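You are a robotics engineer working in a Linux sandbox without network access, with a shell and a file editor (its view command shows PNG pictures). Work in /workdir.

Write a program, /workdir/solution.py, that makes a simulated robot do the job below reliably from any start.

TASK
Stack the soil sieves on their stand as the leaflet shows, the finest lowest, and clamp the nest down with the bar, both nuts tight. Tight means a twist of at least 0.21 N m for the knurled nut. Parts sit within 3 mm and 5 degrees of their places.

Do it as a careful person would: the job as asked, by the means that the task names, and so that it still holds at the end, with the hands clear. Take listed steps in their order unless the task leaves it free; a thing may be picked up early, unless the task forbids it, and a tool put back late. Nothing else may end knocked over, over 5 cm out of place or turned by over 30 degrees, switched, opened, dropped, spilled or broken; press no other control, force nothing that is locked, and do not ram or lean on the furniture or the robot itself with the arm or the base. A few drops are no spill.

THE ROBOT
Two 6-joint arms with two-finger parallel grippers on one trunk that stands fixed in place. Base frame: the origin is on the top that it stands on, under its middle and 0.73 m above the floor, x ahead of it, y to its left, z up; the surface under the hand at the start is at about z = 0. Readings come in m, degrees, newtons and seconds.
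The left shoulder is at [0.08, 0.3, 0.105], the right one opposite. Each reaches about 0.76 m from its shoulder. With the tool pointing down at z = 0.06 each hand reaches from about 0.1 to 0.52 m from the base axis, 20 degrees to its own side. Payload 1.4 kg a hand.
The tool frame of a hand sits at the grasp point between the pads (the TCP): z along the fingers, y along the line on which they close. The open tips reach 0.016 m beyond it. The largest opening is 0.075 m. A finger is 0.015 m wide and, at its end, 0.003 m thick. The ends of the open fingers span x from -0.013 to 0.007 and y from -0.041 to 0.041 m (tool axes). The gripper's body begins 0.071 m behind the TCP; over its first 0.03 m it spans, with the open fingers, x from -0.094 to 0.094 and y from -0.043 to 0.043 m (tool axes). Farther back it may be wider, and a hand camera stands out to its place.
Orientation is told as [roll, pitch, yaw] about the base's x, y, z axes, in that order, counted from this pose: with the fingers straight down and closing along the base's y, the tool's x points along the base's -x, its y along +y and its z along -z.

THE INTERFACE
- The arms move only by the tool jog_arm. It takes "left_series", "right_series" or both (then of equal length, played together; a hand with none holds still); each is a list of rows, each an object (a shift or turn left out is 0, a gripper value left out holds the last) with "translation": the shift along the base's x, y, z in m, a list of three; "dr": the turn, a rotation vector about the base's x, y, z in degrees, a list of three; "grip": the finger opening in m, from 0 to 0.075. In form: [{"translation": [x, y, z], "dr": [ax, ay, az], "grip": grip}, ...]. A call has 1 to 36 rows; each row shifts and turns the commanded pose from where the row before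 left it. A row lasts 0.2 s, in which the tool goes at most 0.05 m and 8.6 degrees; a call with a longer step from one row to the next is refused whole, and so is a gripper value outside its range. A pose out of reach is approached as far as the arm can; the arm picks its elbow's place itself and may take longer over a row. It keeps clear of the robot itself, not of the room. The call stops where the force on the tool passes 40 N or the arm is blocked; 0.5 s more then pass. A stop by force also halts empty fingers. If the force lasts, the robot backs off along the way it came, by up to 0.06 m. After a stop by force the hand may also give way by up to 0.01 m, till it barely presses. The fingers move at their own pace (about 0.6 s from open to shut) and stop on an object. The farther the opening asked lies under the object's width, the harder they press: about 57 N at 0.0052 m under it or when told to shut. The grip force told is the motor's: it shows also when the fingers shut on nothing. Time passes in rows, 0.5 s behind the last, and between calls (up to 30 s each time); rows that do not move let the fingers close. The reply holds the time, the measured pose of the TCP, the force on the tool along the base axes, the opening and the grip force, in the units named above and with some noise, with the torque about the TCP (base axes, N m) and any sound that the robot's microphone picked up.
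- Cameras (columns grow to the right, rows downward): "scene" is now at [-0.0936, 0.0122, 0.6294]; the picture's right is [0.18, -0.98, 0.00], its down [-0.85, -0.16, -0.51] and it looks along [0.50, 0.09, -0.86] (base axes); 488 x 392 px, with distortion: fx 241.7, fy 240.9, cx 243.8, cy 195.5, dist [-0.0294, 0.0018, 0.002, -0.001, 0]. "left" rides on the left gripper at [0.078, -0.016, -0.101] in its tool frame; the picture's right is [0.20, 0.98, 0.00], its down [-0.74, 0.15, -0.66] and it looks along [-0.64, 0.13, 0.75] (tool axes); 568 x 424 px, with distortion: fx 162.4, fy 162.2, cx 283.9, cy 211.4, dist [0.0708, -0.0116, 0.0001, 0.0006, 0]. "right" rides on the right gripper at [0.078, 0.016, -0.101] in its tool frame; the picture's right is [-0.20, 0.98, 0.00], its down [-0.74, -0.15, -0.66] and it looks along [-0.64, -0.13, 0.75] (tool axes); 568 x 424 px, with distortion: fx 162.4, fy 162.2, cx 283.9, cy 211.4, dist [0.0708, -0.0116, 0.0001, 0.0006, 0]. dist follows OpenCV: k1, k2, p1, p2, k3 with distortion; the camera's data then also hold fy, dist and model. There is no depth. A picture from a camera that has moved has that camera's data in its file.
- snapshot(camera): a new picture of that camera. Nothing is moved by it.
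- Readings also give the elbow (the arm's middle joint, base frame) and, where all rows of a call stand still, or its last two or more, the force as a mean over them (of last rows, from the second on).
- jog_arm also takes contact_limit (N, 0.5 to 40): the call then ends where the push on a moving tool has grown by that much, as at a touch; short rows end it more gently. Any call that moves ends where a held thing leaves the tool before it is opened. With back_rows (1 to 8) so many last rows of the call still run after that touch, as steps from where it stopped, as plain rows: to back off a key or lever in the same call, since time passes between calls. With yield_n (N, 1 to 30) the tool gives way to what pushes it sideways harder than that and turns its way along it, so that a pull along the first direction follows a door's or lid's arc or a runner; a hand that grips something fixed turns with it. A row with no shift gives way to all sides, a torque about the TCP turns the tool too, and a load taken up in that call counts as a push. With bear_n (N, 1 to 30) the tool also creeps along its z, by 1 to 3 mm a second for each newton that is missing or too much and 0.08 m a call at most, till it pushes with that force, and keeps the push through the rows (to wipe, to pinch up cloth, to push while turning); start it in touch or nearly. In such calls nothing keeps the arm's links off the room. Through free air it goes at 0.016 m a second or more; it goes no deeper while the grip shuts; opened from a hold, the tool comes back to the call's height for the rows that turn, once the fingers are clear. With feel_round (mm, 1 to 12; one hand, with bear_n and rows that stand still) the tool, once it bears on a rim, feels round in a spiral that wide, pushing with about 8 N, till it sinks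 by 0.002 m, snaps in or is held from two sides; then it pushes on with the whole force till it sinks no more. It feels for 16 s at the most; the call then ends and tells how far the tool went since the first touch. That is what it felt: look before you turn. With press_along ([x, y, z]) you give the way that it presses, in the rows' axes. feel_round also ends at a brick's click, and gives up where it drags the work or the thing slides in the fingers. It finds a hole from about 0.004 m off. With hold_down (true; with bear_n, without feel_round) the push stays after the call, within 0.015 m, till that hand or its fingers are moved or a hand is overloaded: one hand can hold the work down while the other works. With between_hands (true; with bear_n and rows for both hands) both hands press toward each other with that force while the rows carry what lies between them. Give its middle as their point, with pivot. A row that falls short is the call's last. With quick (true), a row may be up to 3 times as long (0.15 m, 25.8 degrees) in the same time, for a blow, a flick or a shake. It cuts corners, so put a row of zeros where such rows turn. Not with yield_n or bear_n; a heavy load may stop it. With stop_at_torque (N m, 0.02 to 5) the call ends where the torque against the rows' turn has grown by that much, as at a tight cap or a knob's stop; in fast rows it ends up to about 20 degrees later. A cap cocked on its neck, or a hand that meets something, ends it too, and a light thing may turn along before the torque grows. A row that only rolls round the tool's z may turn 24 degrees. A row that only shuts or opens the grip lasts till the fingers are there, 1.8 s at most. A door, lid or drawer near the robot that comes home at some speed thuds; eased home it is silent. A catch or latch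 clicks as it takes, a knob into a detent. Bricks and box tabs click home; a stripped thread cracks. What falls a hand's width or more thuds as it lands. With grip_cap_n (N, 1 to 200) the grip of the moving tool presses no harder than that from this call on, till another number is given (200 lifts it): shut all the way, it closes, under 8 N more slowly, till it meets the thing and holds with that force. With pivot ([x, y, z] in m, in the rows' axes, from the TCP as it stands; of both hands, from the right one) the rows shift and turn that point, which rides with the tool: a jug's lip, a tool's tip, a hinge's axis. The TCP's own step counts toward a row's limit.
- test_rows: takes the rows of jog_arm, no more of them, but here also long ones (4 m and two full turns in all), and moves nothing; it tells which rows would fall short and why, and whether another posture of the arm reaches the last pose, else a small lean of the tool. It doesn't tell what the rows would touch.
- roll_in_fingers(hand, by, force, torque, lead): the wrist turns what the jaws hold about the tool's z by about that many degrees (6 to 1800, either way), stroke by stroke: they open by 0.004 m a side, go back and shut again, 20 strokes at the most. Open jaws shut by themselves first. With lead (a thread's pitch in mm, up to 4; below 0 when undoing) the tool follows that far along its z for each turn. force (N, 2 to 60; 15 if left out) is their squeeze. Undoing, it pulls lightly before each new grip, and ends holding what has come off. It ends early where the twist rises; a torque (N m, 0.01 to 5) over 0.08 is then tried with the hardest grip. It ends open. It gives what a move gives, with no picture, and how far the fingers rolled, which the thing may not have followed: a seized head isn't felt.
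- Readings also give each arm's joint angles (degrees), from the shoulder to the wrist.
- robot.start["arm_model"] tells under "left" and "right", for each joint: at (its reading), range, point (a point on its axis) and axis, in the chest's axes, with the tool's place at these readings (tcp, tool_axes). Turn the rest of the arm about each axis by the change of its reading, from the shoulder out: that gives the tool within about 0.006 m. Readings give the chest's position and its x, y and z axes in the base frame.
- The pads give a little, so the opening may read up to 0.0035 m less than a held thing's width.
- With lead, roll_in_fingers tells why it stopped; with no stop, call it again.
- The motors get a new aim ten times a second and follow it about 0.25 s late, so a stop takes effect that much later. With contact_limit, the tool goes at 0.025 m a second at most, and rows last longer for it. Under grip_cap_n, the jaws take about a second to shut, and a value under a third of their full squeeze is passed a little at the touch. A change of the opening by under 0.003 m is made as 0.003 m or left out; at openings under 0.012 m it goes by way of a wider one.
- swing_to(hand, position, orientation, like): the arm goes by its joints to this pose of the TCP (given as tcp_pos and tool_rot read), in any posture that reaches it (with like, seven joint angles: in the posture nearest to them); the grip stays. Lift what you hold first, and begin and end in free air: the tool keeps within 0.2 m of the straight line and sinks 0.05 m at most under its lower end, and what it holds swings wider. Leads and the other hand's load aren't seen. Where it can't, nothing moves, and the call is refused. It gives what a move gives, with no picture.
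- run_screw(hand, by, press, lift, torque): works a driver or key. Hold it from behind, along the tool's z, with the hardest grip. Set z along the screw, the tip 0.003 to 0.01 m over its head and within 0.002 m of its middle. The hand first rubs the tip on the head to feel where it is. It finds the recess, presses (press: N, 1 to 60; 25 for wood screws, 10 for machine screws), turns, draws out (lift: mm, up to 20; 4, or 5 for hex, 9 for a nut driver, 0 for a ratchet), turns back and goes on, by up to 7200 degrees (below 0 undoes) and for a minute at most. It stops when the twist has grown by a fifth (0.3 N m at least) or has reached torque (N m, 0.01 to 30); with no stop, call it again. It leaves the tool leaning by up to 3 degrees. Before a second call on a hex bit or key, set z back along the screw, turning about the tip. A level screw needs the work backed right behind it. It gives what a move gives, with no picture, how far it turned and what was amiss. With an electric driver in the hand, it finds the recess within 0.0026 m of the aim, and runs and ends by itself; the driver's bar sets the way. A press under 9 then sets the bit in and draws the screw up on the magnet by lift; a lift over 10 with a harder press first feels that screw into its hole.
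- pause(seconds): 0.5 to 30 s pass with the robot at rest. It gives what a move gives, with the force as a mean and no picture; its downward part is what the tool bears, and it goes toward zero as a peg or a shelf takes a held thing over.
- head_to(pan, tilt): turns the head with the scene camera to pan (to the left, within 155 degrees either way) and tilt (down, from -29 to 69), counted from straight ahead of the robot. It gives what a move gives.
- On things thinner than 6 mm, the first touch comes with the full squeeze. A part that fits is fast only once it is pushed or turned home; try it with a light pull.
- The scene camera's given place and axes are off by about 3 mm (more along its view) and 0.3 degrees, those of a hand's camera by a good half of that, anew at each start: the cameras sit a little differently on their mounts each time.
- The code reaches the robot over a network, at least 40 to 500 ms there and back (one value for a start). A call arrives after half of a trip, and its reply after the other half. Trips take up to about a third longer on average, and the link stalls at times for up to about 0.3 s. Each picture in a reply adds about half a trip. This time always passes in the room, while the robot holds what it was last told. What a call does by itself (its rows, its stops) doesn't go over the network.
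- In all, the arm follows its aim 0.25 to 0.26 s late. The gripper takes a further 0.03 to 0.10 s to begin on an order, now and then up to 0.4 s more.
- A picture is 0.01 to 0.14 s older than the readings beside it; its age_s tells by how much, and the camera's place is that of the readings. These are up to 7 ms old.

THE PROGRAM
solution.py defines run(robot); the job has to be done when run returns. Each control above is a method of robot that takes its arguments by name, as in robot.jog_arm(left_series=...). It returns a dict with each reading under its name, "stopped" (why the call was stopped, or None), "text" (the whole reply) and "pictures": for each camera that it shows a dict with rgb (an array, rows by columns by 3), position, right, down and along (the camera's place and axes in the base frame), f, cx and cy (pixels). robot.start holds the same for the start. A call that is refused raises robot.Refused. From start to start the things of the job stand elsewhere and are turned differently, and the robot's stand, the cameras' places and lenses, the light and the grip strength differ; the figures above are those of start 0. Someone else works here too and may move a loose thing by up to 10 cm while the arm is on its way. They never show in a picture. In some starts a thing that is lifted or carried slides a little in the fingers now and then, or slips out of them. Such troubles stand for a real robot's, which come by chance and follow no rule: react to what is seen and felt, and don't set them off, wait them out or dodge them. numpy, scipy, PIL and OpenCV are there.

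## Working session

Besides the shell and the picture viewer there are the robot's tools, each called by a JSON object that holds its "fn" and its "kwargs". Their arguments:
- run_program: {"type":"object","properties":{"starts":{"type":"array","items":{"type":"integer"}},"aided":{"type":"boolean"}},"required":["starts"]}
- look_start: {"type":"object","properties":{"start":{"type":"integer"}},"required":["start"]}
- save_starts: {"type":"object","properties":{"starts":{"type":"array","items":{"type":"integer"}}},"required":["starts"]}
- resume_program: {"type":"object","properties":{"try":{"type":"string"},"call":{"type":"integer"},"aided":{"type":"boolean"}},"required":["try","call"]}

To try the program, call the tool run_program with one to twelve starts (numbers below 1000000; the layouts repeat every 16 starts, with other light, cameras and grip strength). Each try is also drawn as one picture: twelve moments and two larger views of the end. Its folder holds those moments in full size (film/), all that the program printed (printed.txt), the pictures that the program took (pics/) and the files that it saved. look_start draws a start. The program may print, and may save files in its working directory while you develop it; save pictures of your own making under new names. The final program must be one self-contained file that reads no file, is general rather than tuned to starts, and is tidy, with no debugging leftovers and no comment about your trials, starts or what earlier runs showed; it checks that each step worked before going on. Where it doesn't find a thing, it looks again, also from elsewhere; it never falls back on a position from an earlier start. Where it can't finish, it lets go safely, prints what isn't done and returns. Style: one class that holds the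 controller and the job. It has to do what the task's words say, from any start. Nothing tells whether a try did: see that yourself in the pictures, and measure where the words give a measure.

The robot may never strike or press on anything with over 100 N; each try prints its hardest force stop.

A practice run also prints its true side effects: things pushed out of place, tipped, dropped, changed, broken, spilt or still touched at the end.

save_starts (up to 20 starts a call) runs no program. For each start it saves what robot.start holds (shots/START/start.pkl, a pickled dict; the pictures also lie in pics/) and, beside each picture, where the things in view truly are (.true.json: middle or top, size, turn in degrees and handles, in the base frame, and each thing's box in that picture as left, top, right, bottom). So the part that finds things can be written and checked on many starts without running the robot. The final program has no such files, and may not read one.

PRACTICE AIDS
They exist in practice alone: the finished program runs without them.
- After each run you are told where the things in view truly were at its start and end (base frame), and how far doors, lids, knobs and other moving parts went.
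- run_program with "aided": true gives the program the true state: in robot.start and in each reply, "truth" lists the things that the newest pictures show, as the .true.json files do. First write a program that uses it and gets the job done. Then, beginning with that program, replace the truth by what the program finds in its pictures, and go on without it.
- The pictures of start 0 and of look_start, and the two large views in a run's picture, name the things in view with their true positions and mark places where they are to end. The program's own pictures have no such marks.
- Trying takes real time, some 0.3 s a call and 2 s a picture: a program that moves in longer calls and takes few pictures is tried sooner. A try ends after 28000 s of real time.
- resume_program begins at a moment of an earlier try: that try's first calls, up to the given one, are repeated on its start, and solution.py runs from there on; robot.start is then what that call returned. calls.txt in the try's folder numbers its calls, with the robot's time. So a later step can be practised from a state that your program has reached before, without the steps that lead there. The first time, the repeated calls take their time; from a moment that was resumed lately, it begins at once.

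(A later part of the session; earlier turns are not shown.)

```bash
cd /workdir; cat > dev/kin0.py <<'E'
import pickle,numpy as np
from scipy.spatial.transform import Rotation as Rot
np.set_printoptions(precision=4,suppress=True,linewidth=150)
for s in [0,4,6]:
  st=pickle.load(open(f'shots/{s}/start.pkl','rb'))
  for h in ['left','right']:
    m=st['arm_model'][h]
    at=np.array(m['at']);P=np.array(m['point']);A=np.array(m['axis'])
    ref=np.array([0,0,0,90,90,90,0.])
    T=np.eye(4);out=[]
    for i in range(7):
        out.append((T[:3,:3]@P[i]+T[:3,3],T[:3,:3]@A[i]))
        if i==2: continue
        R=Rot.from_rotvec(A[i]/np.linalg.norm(A[i])*np.radians(ref[i]-at[i])).as_matrix()
        M=np.eye(4);M[:3,:3]=R;M[:3,3]=P[i]-R@P[i];T=T@M
    print(s,h)
    if s==0:
      for o in out: print('  ',*o)
    print('  tcp',T[:3,:3]@np.array(m['tcp'])+T[:3,3],(T[:3,:3]@np.array(m['tool_axes']).T).T.ravel())
    p=st['pictures'][h]
    R=Rot.from_euler('xyz',st[h+'_tool_rot'],degrees=True).as_matrix()@np.diag([-1,1,-1.])
    print('  cam',R.T@(p['position']-st[h+'_tcp_pos']),R.T@p['right'],R.T@p['down'],R.T@p['along'])
E
python3 dev/kin0.py
```

```text
0 left
   [ 0.06    0.3    -0.0409] [ 0.  0. -1.]
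   [0.08 0.3  0.  ] [0.0001 1.     0.    ]
   [0.08 0.3  0.  ] [0. 0. 0.]
   [0.0799 0.2999 0.2641] [ 0.0001  1.     -0.    ]
   [0.325  0.2999 0.324 ] [0.0001 1.     0.    ]
   [0.3645 0.3    0.25  ] [ 1.     -0.0001  0.0001]
   [0.325  0.3    0.2147] [-0.0001 -0.0001  1.    ]
  tcp [0.281  0.3    0.0837] [-1.     -0.     -0.0001  0.      1.      0.0001  0.0001  0.0001 -1.    ]
  cam [ 0.0779 -0.0168 -0.1014] [0.2    0.9798 0.0002] [-0.7396  0.1512 -0.6559] [-0.6426  0.131   0.7549]
0 right
   [ 0.06   -0.3    -0.0409] [0. 0. 1.]
   [ 0.08 -0.3   0.  ] [-0.  1.  0.]
   [ 0.08 -0.3   0.  ] [0. 0. 0.]
   [ 0.0799 -0.3     0.2641] [-0.  1. -0.]
   [ 0.325  -0.2999  0.324 ] [-0.  1.  0.]
   [ 0.3645 -0.3     0.2501] [-1. -0.  0.]
   [ 0.325  -0.2999  0.2147] [-0.  0. -1.]
  tcp [ 0.281  -0.3     0.0837] [-1.     -0.0001 -0.     -0.      1.      0.0001 -0.      0.     -1.    ]
  cam [ 0.078   0.0165 -0.1015] [-0.2053  0.9787  0.0014] [-0.739  -0.1541 -0.6559] [-0.6418 -0.1357  0.7548]
4 left
  tcp [0.2809 0.3    0.0837] [-1.     -0.0001  0.0001 -0.      1.     -0.     -0.0001 -0.0001 -1.    ]
  cam [ 0.0777 -0.0166 -0.1017] [0.2041 0.979  0.0004] [-0.7377  0.1541 -0.6574] [-0.6435  0.1339  0.7536]
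4 right
  tcp [ 0.281  -0.3001  0.0837] [-1.      0.0001 -0.      0.0001  1.     -0.     -0.     -0.     -1.    ]
  cam [ 0.0777  0.0168 -0.1012] [-0.2015  0.9795  0.0012] [-0.7384 -0.151  -0.6573] [-0.6436 -0.1333  0.7537]
6 left
  tcp [0.2809 0.2999 0.0838] [-1.      0.0001  0.      0.0001  1.     -0.0001 -0.0001 -0.0001 -1.    ]
  cam [ 0.0768 -0.0164 -0.1013] [0.2053 0.9786 0.0011] [-0.7386  0.1557 -0.656 ] [-0.6422  0.1339  0.7548]
6 right
  tcp [ 0.281  -0.3     0.0837] [-1.      0.      0.0001 -0.0001  1.      0.     -0.0001  0.     -1.    ]
  cam [ 0.078   0.016  -0.1014] [-0.2007  0.9797  0.0018] [-0.7393 -0.1503 -0.6564] [-0.6428 -0.133   0.7544]
```

View /workdir/runs/002_start6/pics/000_scene.png

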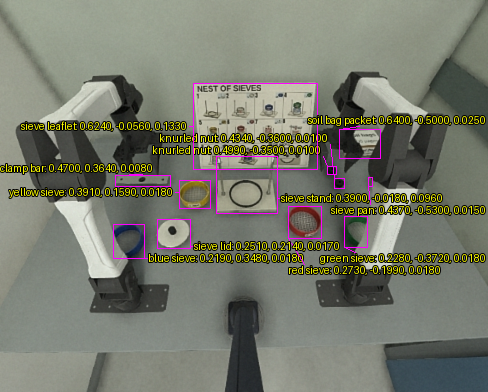

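```bash
cd /workdir; cat > dev/base.py <<'E'
import numpy as np, pickle, time
from scipy.spatial.transform import Rotation as Rot
np.set_printoptions(precision=4,suppress=True,linewidth=150)
R0=np.diag([-1.,1.,-1.])
def rot_of(rpy): return Rot.from_euler('xyz',rpy,degrees=True).as_matrix()@R0
def Rx(a): a=np.radians(a);c,s=np.cos(a),np.sin(a);return np.array([[1,0,0],[0,c,-s],[0,s,c]])
def Ry(a): a=np.radians(a);c,s=np.cos(a),np.sin(a);return np.array([[c,0,s],[0,1,0],[-s,0,c]])
def Rz(a): a=np.radians(a);c,s=np.cos(a),np.sin(a);return np.array([[c,-s,0],[s,c,0],[0,0,1]])
SG={'left':1,'right':-1}
FA=np.hypot(.245,.06);FB=np.degrees(np.arctan2(.06,.245))
def fk(h,q):
    R=Rz(q[0]);p=np.array([.06,.3*SG[h],.105])+R@[.02,0,0]
    R=R@Ry(q[1]);p=p+R@[0,0,.264]
    R=R@Ry(q[2]-90);p=p+R@[.245,0,.06]
    R=R@Ry(q[3]-90);p=p+R@[0,0,-.074]
    R=R@Rx(q[4])@Rz(q[5])@R0
    return p+R@[.044,0,.1663],R
def ik(h,p,R):
    W=p-R@[.044,0,.1663]-[.06,.3*SG[h],.105]
    q0=np.degrees(np.arctan2(W[1],W[0]))
    M=Rz(-q0)@R@R0
    b=np.degrees(np.arcsin(np.clip(-M[1,2],-1,1)));a=np.degrees(np.arctan2(M[0,2],M[2,2]));c=np.degrees(np.arctan2(M[1,0],M[1,1]))
    u=np.hypot(W[0],W[1])-.02+.074*np.sin(np.radians(a));v=W[2]+.074*np.cos(np.radians(a))
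    d=np.hypot(u,v)
    if d>.264+FA-1e-4: return None
    q1=np.degrees(np.arctan2(u,v)-np.arccos((.264**2+d*d-FA*FA)/(2*.264*d)))
    q2=np.degrees(np.arccos((d*d-.264**2-FA*FA)/(2*.264*FA)))+FB
    return np.array([q0,q1,q2,a-q1-q2+180,b,c])
LO=np.array([-148,-88,2,-88,-88,-118]);HI=np.array([148,118,175,88,88,118])
def margin(q): return -99 if q is None else min((q-LO).min(),(HI-q).min())
def qread(o,h):
    a=o[h+'_joint angles'];s=SG[h]
    return np.array([-s*a[0],a[1],a[3],a[4],s*(a[5]-90),s*a[6]])
def tool(az,tilt,roll=0): return Rz(az)@Ry(-tilt)@Rz(roll)@R0
class X:
    def __init__(s,robot):
        s.r=robot; s.last=robot.start; s.log=[('start',{},robot.start)]
    def call(s,name,**k):
        t=time.time()
        try: o=getattr(s.r,name)(**k)
        except s.r.Refused as e:
            print('REFUSED',name,e); return None
        s.log.append((name,k,o))
        if 'left_tcp_pos' in o: s.last=o
        s.dt=time.time()-t
        return o
    def pose(s,h): return np.array(s.last[h+'_tcp_pos']),rot_of(s.last[h+'_tool_rot'])
    def show(s,h,tag=''):
        o=s.last
        extra=[(k,v) for k,v in o.items() if not any(k.endswith(e) for e in ['tcp_pos','tool_rot','force','torque','width','angles','elbow','z of']) and k not in ('stopped','text','time_s','truth','pictures','chest position','chest axes','head pan, tilt','arm_model')]
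        print(len(s.log)-1,tag,'t',o['time_s'],o[h+'_tcp_pos'],o[h+'_tool_rot'],'F',o[h+'_force'],o[h+'_torque'],'w',o[h+'_gripper_width'],o[h+'_finger_force'],o['stopped'],extra)
    def jog(s,h,d=(0,0,0),dr=(0,0,0),grip=None,step=0.03,still=0,**k):
        d=np.array(d,float);dr=np.array(dr,float)
        n=int(max(1,np.ceil(np.linalg.norm(d)/step),np.ceil(np.linalg.norm(dr)/8)))
        rows=[{'translation':(d/n).tolist(),'dr':(dr/n).tolist()} for i in range(n)]+[{} for i in range(still)]
        if grip is not None: rows[0]['grip']=grip
        return s.call('jog_arm',**{h+'_series':rows},**k)
    def go(s,h,p,R,**k):
        p0,Ra=s.pose(h)
        return s.jog(h,np.array(p)-p0,Rot.from_matrix(R@Ra.T).as_rotvec(degrees=True),**k)
    def goj(s,h,p,R,grip=None):
        q1=ik(h,np.array(p),R)
        if margin(q1)<0: print('NO IK',h,p,q1); return None
        q0=qread(s.last,h)
        for n in range(1,37):
            P=[fk(h,q0+(q1-q0)*i/n) for i in range(n+1)]
            rows=[{'translation':(b[0]-a[0]).tolist(),'dr':Rot.from_matrix(b[1]@a[1].T).as_rotvec(degrees=True).tolist()} for a,b in zip(P,P[1:])]
            if max(np.linalg.norm(r['translation']) for r in rows)<.035 and max(np.linalg.norm(r['dr']) for r in rows)<8: break
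        if grip is not None: rows[0]['grip']=grip
        o=s.call('jog_arm',**{h+'_series':rows+[{}]})
        a,b=s.pose(h)
        print('goj',len(s.log)-1,h,'err',(a-p)*1000,Rot.from_matrix(b@R.T).as_rotvec(degrees=True),o['stopped'])
        return o
    def snap(s,c,tag=''):
        o=s.call('snapshot',camera=c); o['last']={k:v for k,v in s.last.items() if k!='pictures'}; o['tag']=tag
        print('snap',len(s.log)-1,c,tag); return o
    def truth(s,name,i=0):
        for n,k,o in s.log[::-1]:
            t=[t for t in o.get('truth',[]) if t['name']==name]
            if len(t)>i: return t[i]
    def save(s): pickle.dump(s.log,open('log.pkl','wb'))
E
cat > dev/t.py <<'E'
from base import *
st=pickle.load(open('../shots/4/start.pkl','rb'))
for h in SG:
    q=qread(st,h);print(q,fk(h,q)[0],st[h+'_tcp_pos'],ik(h,np.array(st[h+'_tcp_pos']),rot_of(st[h+'_tool_rot'])))
print('min tilt for r,z')
for z in [.02,.06,.1,.14,.17,.2,.21,.23,.26]:
    row=[]
    for r in [.1,.15,.2,.25,.3,.35,.4,.45,.5,.55,.6,.65]:
        t=[t for t in range(-20,80) if margin(ik('left',np.array([.06+r,.3,z]),tool(0,t)))>2]
        row.append(t[0] if t else None)
    print(z,row)
E
cd dev; python3 t.py; cd ..
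cat dev/base.py > solution.py; cat >> solution.py <<'E'
def run(robot):
    x=X(robot)
    def view(h,p,az,tilt,roll,tag,grip=None):
        if x.goj(h,np.array(p),tool(az,tilt,roll),grip): x.snap(h,tag)
    view('left',[.45,.364,.05],0,0,0,'bar')
    view('left',[.50,.364,.04],0,25,0,'bar low')
    view('left',[.40,.30,.10],0,0,0,'up')
    view('left',[.27,.214,.06],-25,0,0,'lid')
    view('left',[.33,.24,.06],-25,20,0,'up')
    view('left',[.36,.175,.06],-25,0,0,'yellow')
    view('left',[.43,.20,.065],-25,25,0,'yellow2')
    view('left',[.36,.20,.20],-25,25,0,'up')
    view('left',[.39,.07,.23],-40,25,0,'rod')
    view('left',[.39,.0,.24],-45,35,0,'rod')
    view('left',[.3,.3,.12],0,0,0,'up')
    view('right',[.434,-.36,.045],0,0,0,'nut')
    view('right',[.46,-.36,.045],0,28,0,'nut')
    view('right',[.437,-.5,.10],-30,0,0,'pan')
    view('right',[.46,-.50,.06],-30,20,0,'pan')
    view('right',[.3,-.3,.10],0,0,0,'up')
    view('right',[.29,-.199,.06],25,0,0,'red')
    view('right',[.28,-.14,.08],35,10,0,'stand')
    view('right',[.27,-.09,.05],35,10,0,'stand')
    view('right',[.27,-.14,.16],35,20,0,'stand')
    # the left hand as the right camera sees it
    view('right',[.20,-.14,.20],90,40,0,'look')
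    for roll in [0,-90,90]:
        x.goj('left',np.array([.22,.08,.12]),tool(roll*0-0,0,roll-50)); x.snap('right','hand %d'%roll); x.snap('scene')
    x.save()
E
```

```text
[-0.2 24.9 72.2 82.5 -0.3  0.5] [0.3994 0.2976 0.1331] [0.399, 0.2974, 0.1329] [-0.2254 24.9027 72.263  82.5316 -0.2972  0.5254]
[-41.7   5.   97.9  76.8  -0.3  41.3] [ 0.2368 -0.4976  0.1315] [0.2367, -0.4977, 0.1315] [-41.7294   5.0381  97.856   76.8417  -0.3004  41.3301]
min tilt for r,z
0.02 [-20, -20, -20, -20, -20, -19, -11, -2, 8, 20, 31, 43]
0.06 [-20, -20, -20, -20, -20, -13, -6, 2, 12, 23, 34, 45]
0.1 [-20, -20, -20, -17, -12, -7, 0, 7, 16, 27, 38, 49]
0.14 [0, -8, -9, -7, -4, 1, 6, 13, 21, 32, 42, 52]
0.17 [15, 4, 0, 0, 3, 6, 11, 17, 25, 35, 45, 56]
0.2 [27, 15, 9, 8, 9, 12, 16, 22, 30, 39, 49, 59]
0.21 [30, 18, 12, 11, 11, 14, 18, 24, 32, 41, 50, 60]
0.23 [35, 24, 18, 15, 16, 18, 22, 27, 35, 44, 53, 63]
0.26 [42, 31, 25, 22, 22, 24, 27, 32, 40, 49, 57, 67]/workdir/dev/base.py:26: RuntimeWarning: invalid value encountered in arccos
  q1=np.degrees(np.arctan2(u,v)-np.arccos((.264**2+d*d-FA*FA)/(2*.264*d)))
/workdir/dev/base.py:27: RuntimeWarning: invalid value encountered in arccos
  q2=np.degrees(np.arccos((d*d-.264**2-FA*FA)/(2*.264*FA)))+FB
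```

{"fn": "run_program", "kwargs": {"starts": [6], "aided": true}}

```text
start 6: the program ran to its end; ended at 50 s after 49 calls; force stops 0; side effects: none; picture: runs/004_start6/film.png
truly, at the start (base frame, m): sieve stand middle [0.39, -0.018, 0.096], turned 90.0 degrees; sieve pan middle [0.437, -0.53, 0.015], turned -44.0 degrees; blue sieve middle [0.219, 0.348, 0.018], turned -92.0 degrees; green sieve middle [0.228, -0.372, 0.018], turned 120.0 degrees; yellow sieve middle [0.391, 0.159, 0.018], turned -87.0 degrees; red sieve middle [0.273, -0.199, 0.018], turned -73.0 degrees; sieve lid middle [0.251, 0.214, 0.017], turned -168.0 degrees; clamp bar middle [0.47, 0.364, 0.008], turned 87.0 degrees; knurled nut middle [0.499, -0.35, 0.01], turned -76.0 degrees; knurled nut middle [0.434, -0.36, 0.01], turned 94.0 degrees; sieve leaflet middle [0.624, -0.056, 0.133], turned -90.0 degrees; soil bag packet middle [0.64, -0.5, 0.025], turned -86.0 degrees
truly, at the end (base frame, m): sieve stand middle [0.39, -0.018, 0.096], turned 90.0 degrees; sieve pan middle [0.437, -0.53, 0.015], turned -44.0 degrees; blue sieve middle [0.219, 0.348, 0.018], turned -92.0 degrees; green sieve middle [0.228, -0.372, 0.018], turned 120.0 degrees; yellow sieve middle [0.391, 0.159, 0.018], turned -87.0 degrees; red sieve middle [0.273, -0.199, 0.018], turned -73.0 degrees; sieve lid middle [0.251, 0.214, 0.017], turned -168.0 degrees; clamp bar middle [0.47, 0.364, 0.008], turned 87.0 degrees; sieve leaflet middle [0.624, -0.056, 0.133], turned -90.0 degrees
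goj 1 left err [-1.1  0.5  1.2] [-0.2002  0.0997  0.2002] None
snap 2 left bar
goj 3 left err [-0.9 -0.4 -3.1] [ 0.5449  0.1981 -0.1474] None
snap 4 left bar low
goj 5 left err [ 2.5 -0.3  1.5] [-0.5997 -0.3005  0.0984] None
snap 6 left up
goj 7 left err [-1.2  0.1  1.2] [0.1263 0.2721 0.2   ] None
snap 8 left lid
goj 9 left err [ 0.7  0.1 -1.6] [ 0.3832 -0.2895  0.0714] None
snap 10 left up
goj 11 left err [ 0.6 -0.8  0.8] [-0.5699 -0.5051 -0.5018] None
snap 12 left yellow
goj 13 left err [-2.4  1.9 -0.7] [0.4169 0.6888 0.6416] None
snap 14 left yellow2
goj 15 left err [ 3.2 -0.4  0.9] [-0.4187 -0.4663 -0.3855] None
snap 16 left up
goj 17 left err [-0.6 -3.4 -0.2] [ 0.0744 -0.1931 -0.0153] None
snap 18 left rod
goj 19 left err [0.7 3.7 1.1] [ 0.3781  0.6116 -0.0137] None
snap 20 left rod
goj 21 left err [-1.9 -1.2 -1.5] [-0.001 -0.4   -0.3  ] None
snap 22 left up
goj 23 right err [-1.4  0.3  0.9] [ 0.0997 -0.1003 -0.3999] None
snap 24 right nut
goj 25 right err [-0.8 -0.1 -2. ] [-0.5357  0.9981  0.1229] None
snap 26 right nut
NO IK right [ 0.437 -0.5    0.1  ] [-28.1381  52.7017  33.684   93.6143  -0.      -1.8619]
goj 27 right err [ 3.  -1.8  2.2] [-0.1625 -1.4067  0.3116] None
snap 28 right pan
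goj 29 right err [-0.2  2.  -2.8] [-0.4982  0.5017 -0.3978] None
snap 30 right up
goj 31 right err [-1.1  0.2  1. ] [ 0.0423 -0.0906 -0.    ] None
snap 32 right red
goj 33 right err [-0.7 -0.7 -0.3] [-0.3118  0.2692  0.683 ] None
snap 34 right stand
goj 35 right err [-1.4  0.4  0.4] [0.3799 0.1443 0.1698] None
snap 36 right stand
goj 37 right err [ 3.9  1.5 -1.3] [-0.0029 -0.4891 -0.5036] None
snap 38 right stand
goj 39 right err [ 0.8 -1.   2.1] [-0.3001 -0.1533 -0.2282] None
snap 40 right look
goj 41 left err [1.6 1.1 1.9] [-0.2174 -0.0525  0.2998] None
snap 42 right hand 0
snap 43 scene 
goj 44 left err [-0.4 -1.2 -0.4] [0.3702 0.1815 0.3003] None
snap 45 right hand -90
snap 46 scene 
goj 47 left err [ 0.1 -1.6 -0.6] [ 0.59    0.2278 -0.8989] None
snap 48 right hand 90
snap 49 scene
```

```bash
cd /workdir; cat > dev/sheet.py <<'E'
import sys,pickle,cv2,numpy as np
# sheet.py run idx,idx,... [scale] [crop x0,y0,x1,y1] [cols]
L=pickle.load(open(sys.argv[1]+'/log.pkl','rb'))
idx=[int(a) for a in sys.argv[2].split(',')]
sc=float(sys.argv[3]) if len(sys.argv)>3 else 1
crop=[int(a) for a in sys.argv[4].split(',')] if len(sys.argv)>4 and sys.argv[4]!='-' else None
cols=int(sys.argv[5]) if len(sys.argv)>5 else 3
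ims=[]
for i in idx:
    im=list(L[i][2]['pictures'].values())[0]['rgb']
    c=np.zeros((424,568,3),np.uint8);c[:im.shape[0],:im.shape[1]]=im
    if crop: c=c[crop[1]:crop[3],crop[0]:crop[2]]
    c=cv2.resize(c,None,fx=sc,fy=sc,interpolation=cv2.INTER_CUBIC if sc>1 else cv2.INTER_AREA)
    cv2.putText(c,str(i),(3,14),0,.5,(255,0,255),1);ims.append(c)
while len(ims)%cols: ims.append(ims[0]*0)
cv2.imwrite('/workdir/dev/sheet.png',np.vstack([np.hstack(ims[i:i+cols]) for i in range(0,len(ims),cols)])[:,:,::-1])
E
python3 dev/sheet.py runs/004_start6 2,4,8,12,14,18,20,24,26,28,34,36 1 0,0,568,300 3
```

```text
(no output)
```

View /workdir/dev/sheet.png

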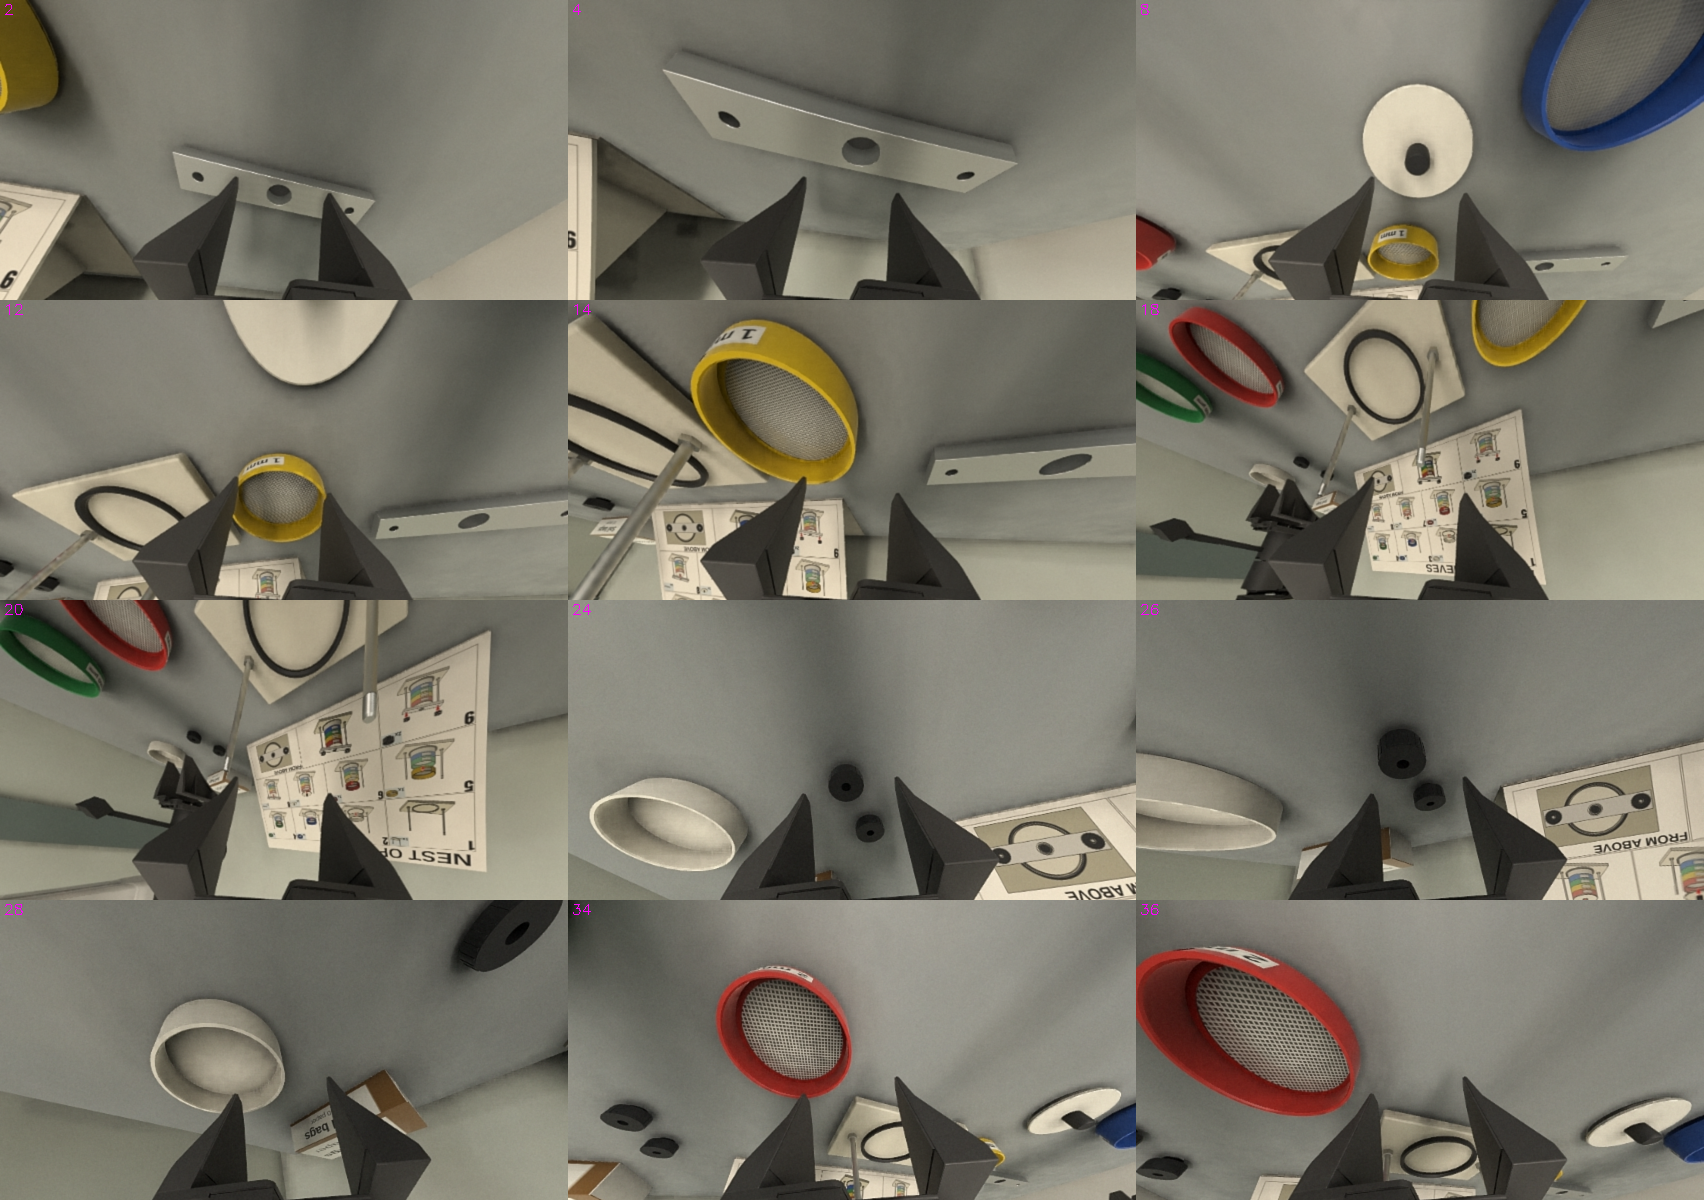

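```bash
cd /workdir; python3 dev/sheet.py runs/004_start6 42,45,48,43,46,49 1 - 3
```

```text
(no output)
```

View /workdir/dev/sheet.png

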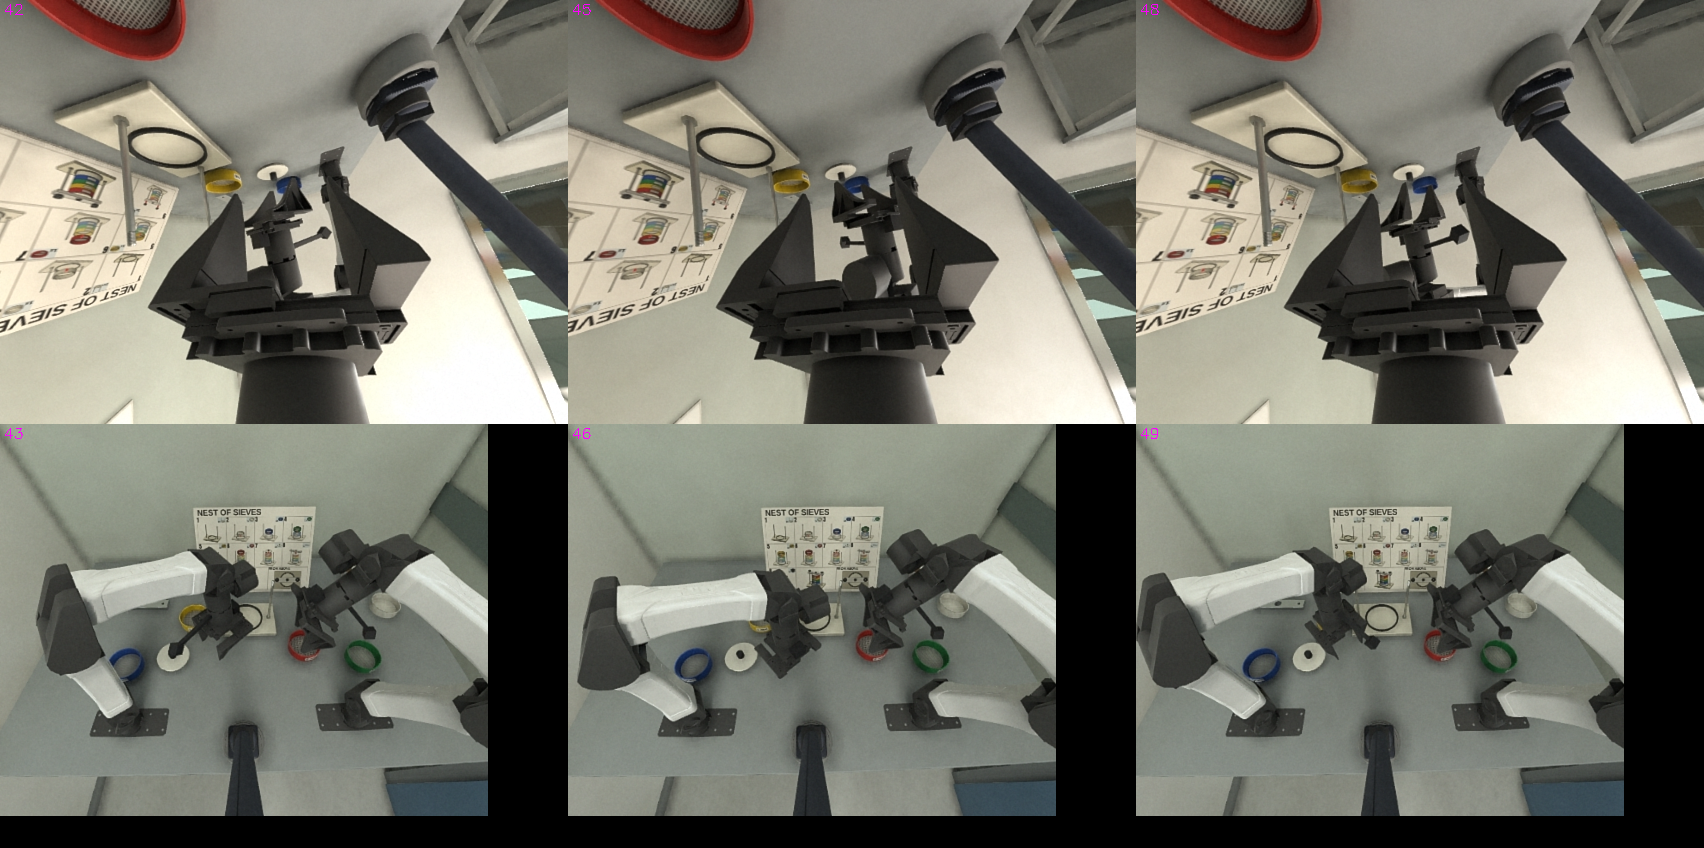

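```bash
cd /workdir; cat dev/base.py > solution.py; cat >> solution.py <<'E'
def run(robot):
    x=X(robot)
    def view(h,p,az,tilt,roll,tag,grip=None):
        if x.goj(h,np.array(p),tool(az,tilt,roll),grip): x.snap(h,tag)
    view('right',[.22,-.18,.2],70,40,0,'look')
    view('right',[.2,-.07,.22],90,75,0,'look')
    x.goj('left',np.array([.25,.2,.15]),tool(-30,10,0))
    for az,g in [(0,.075),(-45,.075),(-90,.075),(-135,.075),(0,0),(-90,0)]:
        x.goj('left',np.array([.2,.02,.05]),tool(az,0,0),g); x.snap('right','hand %d'%az); x.snap('left')
    view('left',[.25,.15,.13],-30,10,0,'fingers',.03)
    view('left',[.30,.25,.08],-10,40,0,'lid',.075)
    view('left',[.32,.20,.08],-10,45,0,'lid',.075)
    view('left',[.3,.3,.16],0,20,0,'up',.075)
    view('right',[.25,-.15,.22],60,40,0,'look')
    view('right',[.40,-.07,.235],50,30,0,'rodtip')
    view('right',[.42,-.04,.25],50,45,0,'rodtip')
    view('right',[.25,-.12,.25],30,40,0,'up')
    view('right',[.26,-.02,.1],45,10,0,'ring')
    view('right',[.28,.02,.07],30,25,0,'ring')
    view('right',[.22,.02,.12],30,15,0,'ring')
    view('right',[.22,-.1,.25],30,40,0,'up')
    view('right',[.45,-.2,.27],10,50,0,'leaflet')
    view('right',[.47,-.16,.26],10,40,0,'leaflet')
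    x.save()
E
```

```text
(no output)
```

{"fn": "run_program", "kwargs": {"starts": [6], "aided": true}}

```text
start 6: the program ran to its end; ended at 43 s after 51 calls; force stops 0; side effects: none; picture: runs/005_start6/film.png
truly, at the start (base frame, m): sieve stand middle [0.39, -0.018, 0.096], turned 90.0 degrees; sieve pan middle [0.437, -0.53, 0.015], turned -44.0 degrees; blue sieve middle [0.219, 0.348, 0.018], turned -92.0 degrees; green sieve middle [0.228, -0.372, 0.018], turned 120.0 degrees; yellow sieve middle [0.391, 0.159, 0.018], turned -87.0 degrees; red sieve middle [0.273, -0.199, 0.018], turned -73.0 degrees; sieve lid middle [0.251, 0.214, 0.017], turned -168.0 degrees; clamp bar middle [0.47, 0.364, 0.008], turned 87.0 degrees; knurled nut middle [0.499, -0.35, 0.01], turned -76.0 degrees; knurled nut middle [0.434, -0.36, 0.01], turned 94.0 degrees; sieve leaflet middle [0.624, -0.056, 0.133], turned -90.0 degrees; soil bag packet middle [0.64, -0.5, 0.025], turned -86.0 degrees
truly, at the end (base frame, m): sieve stand middle [0.39, -0.018, 0.096], turned 90.0 degrees; blue sieve middle [0.219, 0.348, 0.018], turned -92.0 degrees; green sieve middle [0.228, -0.372, 0.018], turned 120.0 degrees; yellow sieve middle [0.391, 0.159, 0.018], turned -87.0 degrees; red sieve middle [0.273, -0.199, 0.018], turned -73.0 degrees; sieve lid middle [0.251, 0.214, 0.017], turned -168.0 degrees; clamp bar middle [0.47, 0.364, 0.008], turned 87.0 degrees; knurled nut middle [0.499, -0.35, 0.01], turned -76.0 degrees; knurled nut middle [0.434, -0.36, 0.01], turned 94.0 degrees; sieve leaflet middle [0.624, -0.056, 0.133], turned -90.0 degrees; soil bag packet middle [0.64, -0.5, 0.025], turned -86.0 degrees
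goj 1 right err [-0.2 -0.4 -1.8] [-0.6565  0.2429 -0.6   ] None
snap 2 right look
goj 3 right err [0.3 0.  0.5] [ 0.4034 -0.302   0.1398] None
snap 4 right look
goj 5 left err [-0.2 -0.8  0.3] [ 0.0793  0.5316 -0.0339] None
goj 6 left err [-0.4  2.5  0.4] [ 0.3998 -0.2003 -0.0993] None
snap 7 right hand 0
snap 8 left 
goj 9 left err [-2.3  0.6  0.1] [-0.2026 -0.3502 29.8999] None
snap 10 right hand -45
snap 11 left 
goj 12 left err [-2.5  0.7 -0.1] [-0.276  -0.3468 74.9   ] None
snap 13 right hand -90
snap 14 left 
goj 15 left err [-2.5  0.8 -0.1] [ -0.436   -0.2415 119.8997] None
snap 16 right hand -135
snap 17 left 
goj 18 left err [ 0.2 -0.1 -0.2] [ 0.2    -0.0012 -0.7   ] None
snap 19 right hand 0
snap 20 left 
goj 21 left err [-5.4  3.3  0.1] [-0.0196 -0.1508 75.2   ] None
snap 22 right hand -90
snap 23 left 
goj 24 left err [ 1.5 -0.2 -0.3] [-0.0351  0.1359 -0.2173] None
snap 25 left fingers
goj 26 left err [-3.1  1.1  1.5] [0.3727 0.3399 0.056 ] None
snap 27 left lid
goj 28 left err [-0.5  1.2 -1.1] [ 0.0014  0.4062 -0.5705] None
snap 29 left lid
goj 30 left err [3.3 0.6 1.4] [ 0.1006 -0.9993  0.835 ] None
snap 31 left up
goj 32 right err [0.  0.3 2.7] [ 0.6723 -0.0335  0.6587] None
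snap 33 right look
goj 34 right err [ 3.   0.7 -0.5] [ 0.0557  0.0663 -0.05  ] None
snap 35 right rodtip
goj 36 right err [-0.7 -3.5 -3.6] [-0.9479  0.4275 -0.6804] None
snap 37 right rodtip
goj 38 right err [0.1 2.2 2.8] [ 0.8288 -0.2131  0.7174] None
snap 39 right up
goj 40 right err [-1.5 -2.2 -0.5] [-0.3487 -0.4873 -0.5047] None
snap 41 right ring
goj 42 right err [-1.   1.1 -3.5] [-0.3251  0.7366  0.6416] None
snap 43 right ring
goj 44 right err [3.1 0.6 1.7] [ 0.1836 -0.7025  0.0471] None
snap 45 right ring
goj 46 right err [-1.8  2.3  0.5] [ 0.2878  0.7386 -0.2884] None
snap 47 right up
goj 48 right err [-1.2 -3.  -1.9] [-0.6246  0.1914 -0.0879] None
snap 49 right leaflet
goj 50 right err [1.6 1.8 3.7] [ 0.218  -0.7735  0.6648] None
snap 51 right leaflet
```

```bash
cd /workdir; python3 - <<'E'
import pickle
L=pickle.load(open('runs/005_start6/log.pkl','rb'))
print([ (k,v) for k,v in L[9][2].items() if 'hand' in k])
E
python3 dev/sheet.py runs/005_start6 7,19,20,27,29,25,35,37,41,43,49,51 1 0,0,568,300 3
```

```text
[('left hand out of reach, approached as far as the arm can', 'row 3 (row 3: the arm would meet the other arm; short by 0.0 m and 7.0 degrees)')]
```

View /workdir/dev/sheet.png

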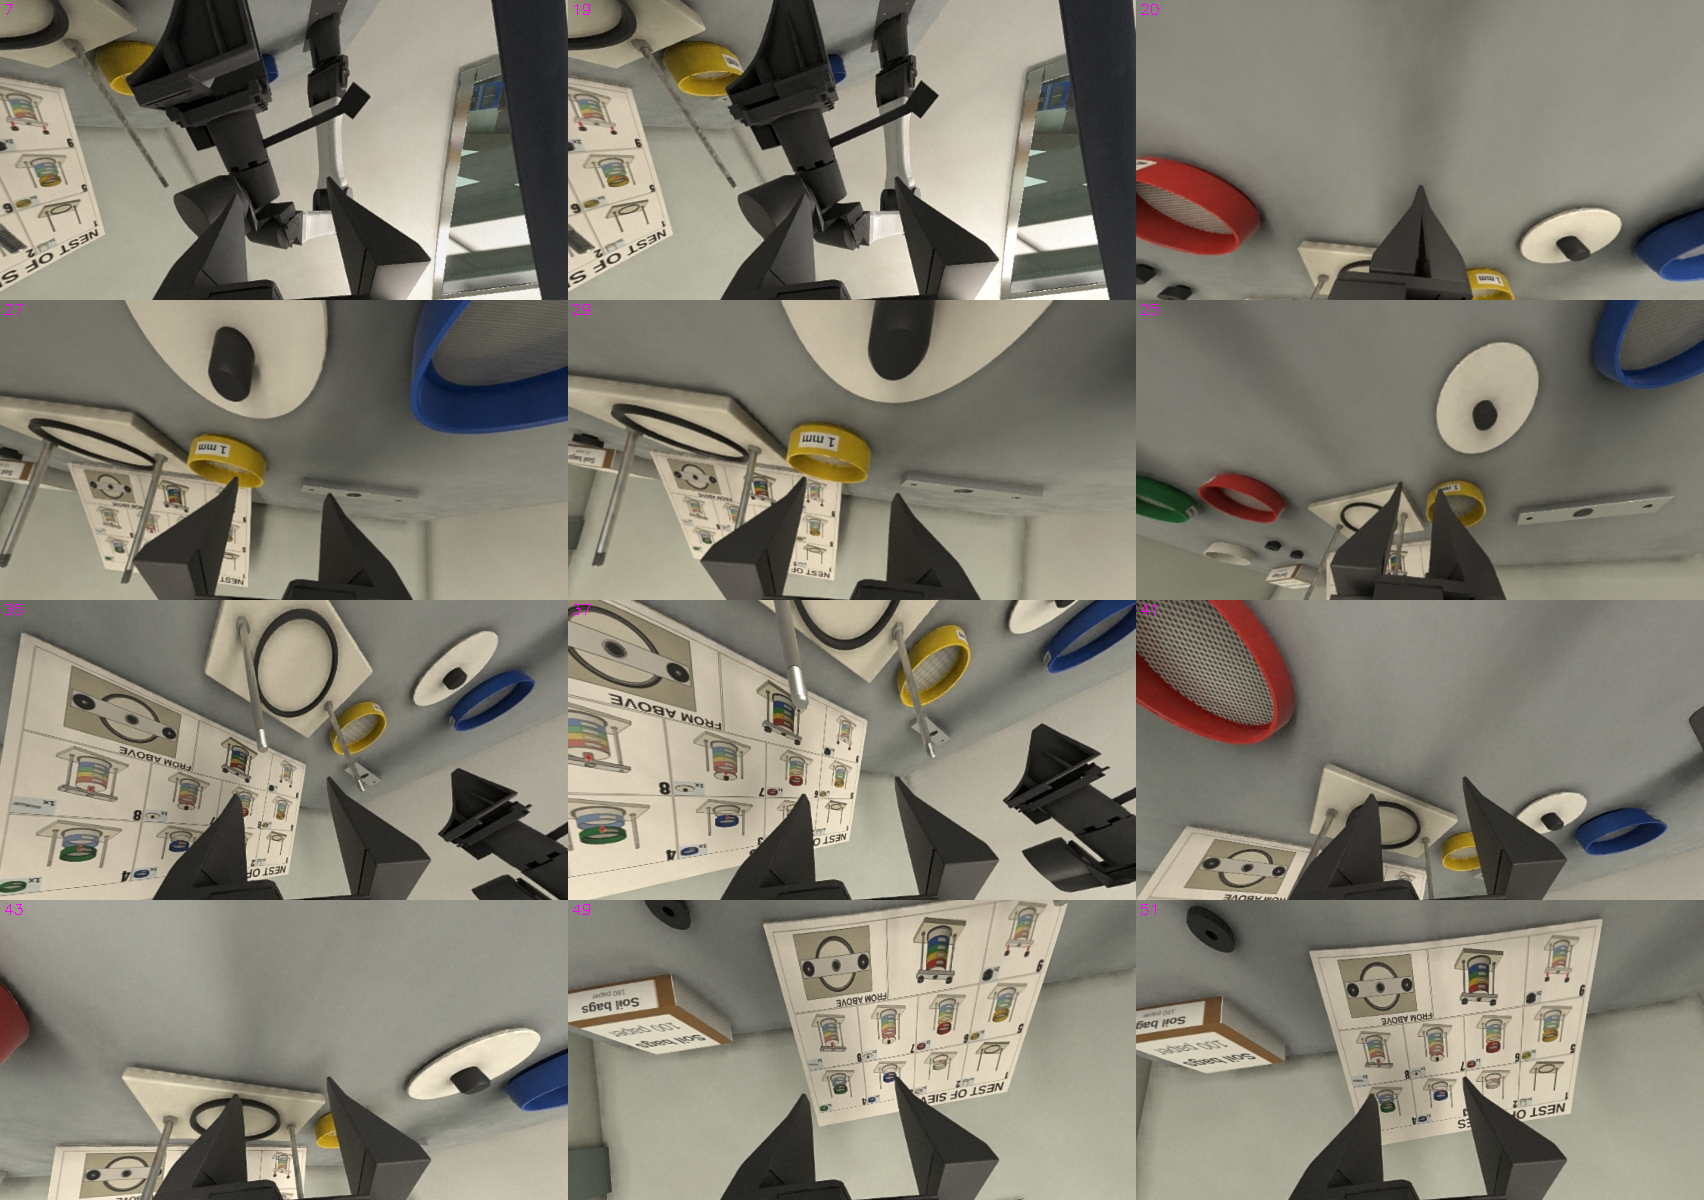

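```bash
cd /workdir; cat > dev/zoom.py <<'E'
import sys,pickle,cv2,numpy as np
# zoom.py size out cols run:idx:x:y[:size] ...
S=int(sys.argv[1]);O=int(sys.argv[2]);cols=int(sys.argv[3]);ims=[];C={}
import glob
for a in sys.argv[4:]:
    r,i,x,y,*s=a.split(':');S1=int(s[0]) if s else S
    if r not in C: C[r]=pickle.load(open(glob.glob('/workdir/runs/%03d_*/log.pkl'%int(r))[0],'rb'))
    im=list(C[r][int(i)][2]['pictures'].values())[0]['rgb']
    c=cv2.getRectSubPix(im,(S1,S1),(int(x)-.5,int(y)-.5))
    c=(255*(c/255.)**.7).astype(np.uint8)
    c=cv2.resize(c,(O,O),interpolation=cv2.INTER_CUBIC)[::-1,::-1].copy()
    cv2.putText(c,r+':'+i,(3,14),0,.5,(255,0,255),1);ims.append(c)
while len(ims)%cols: ims.append(ims[0]*0)
cv2.imwrite('/workdir/dev/sheet.png',np.vstack([np.hstack(ims[i:i+cols]) for i in range(0,len(ims),cols)])[:,:,::-1])
E
python3 dev/zoom.py 100 400 4 5:37:228:80:80 5:35:285:65:150 4:26:270:160:80 4:4:290:150:100 4:4:160:115:100 5:27:230:70:120 5:43:470:165:140 4:28:218:155:150 5:29:262:155:100 5:51:345:85:80 5:37:50:60:150 5:35:160:160:100
```

```text
(no output)
```

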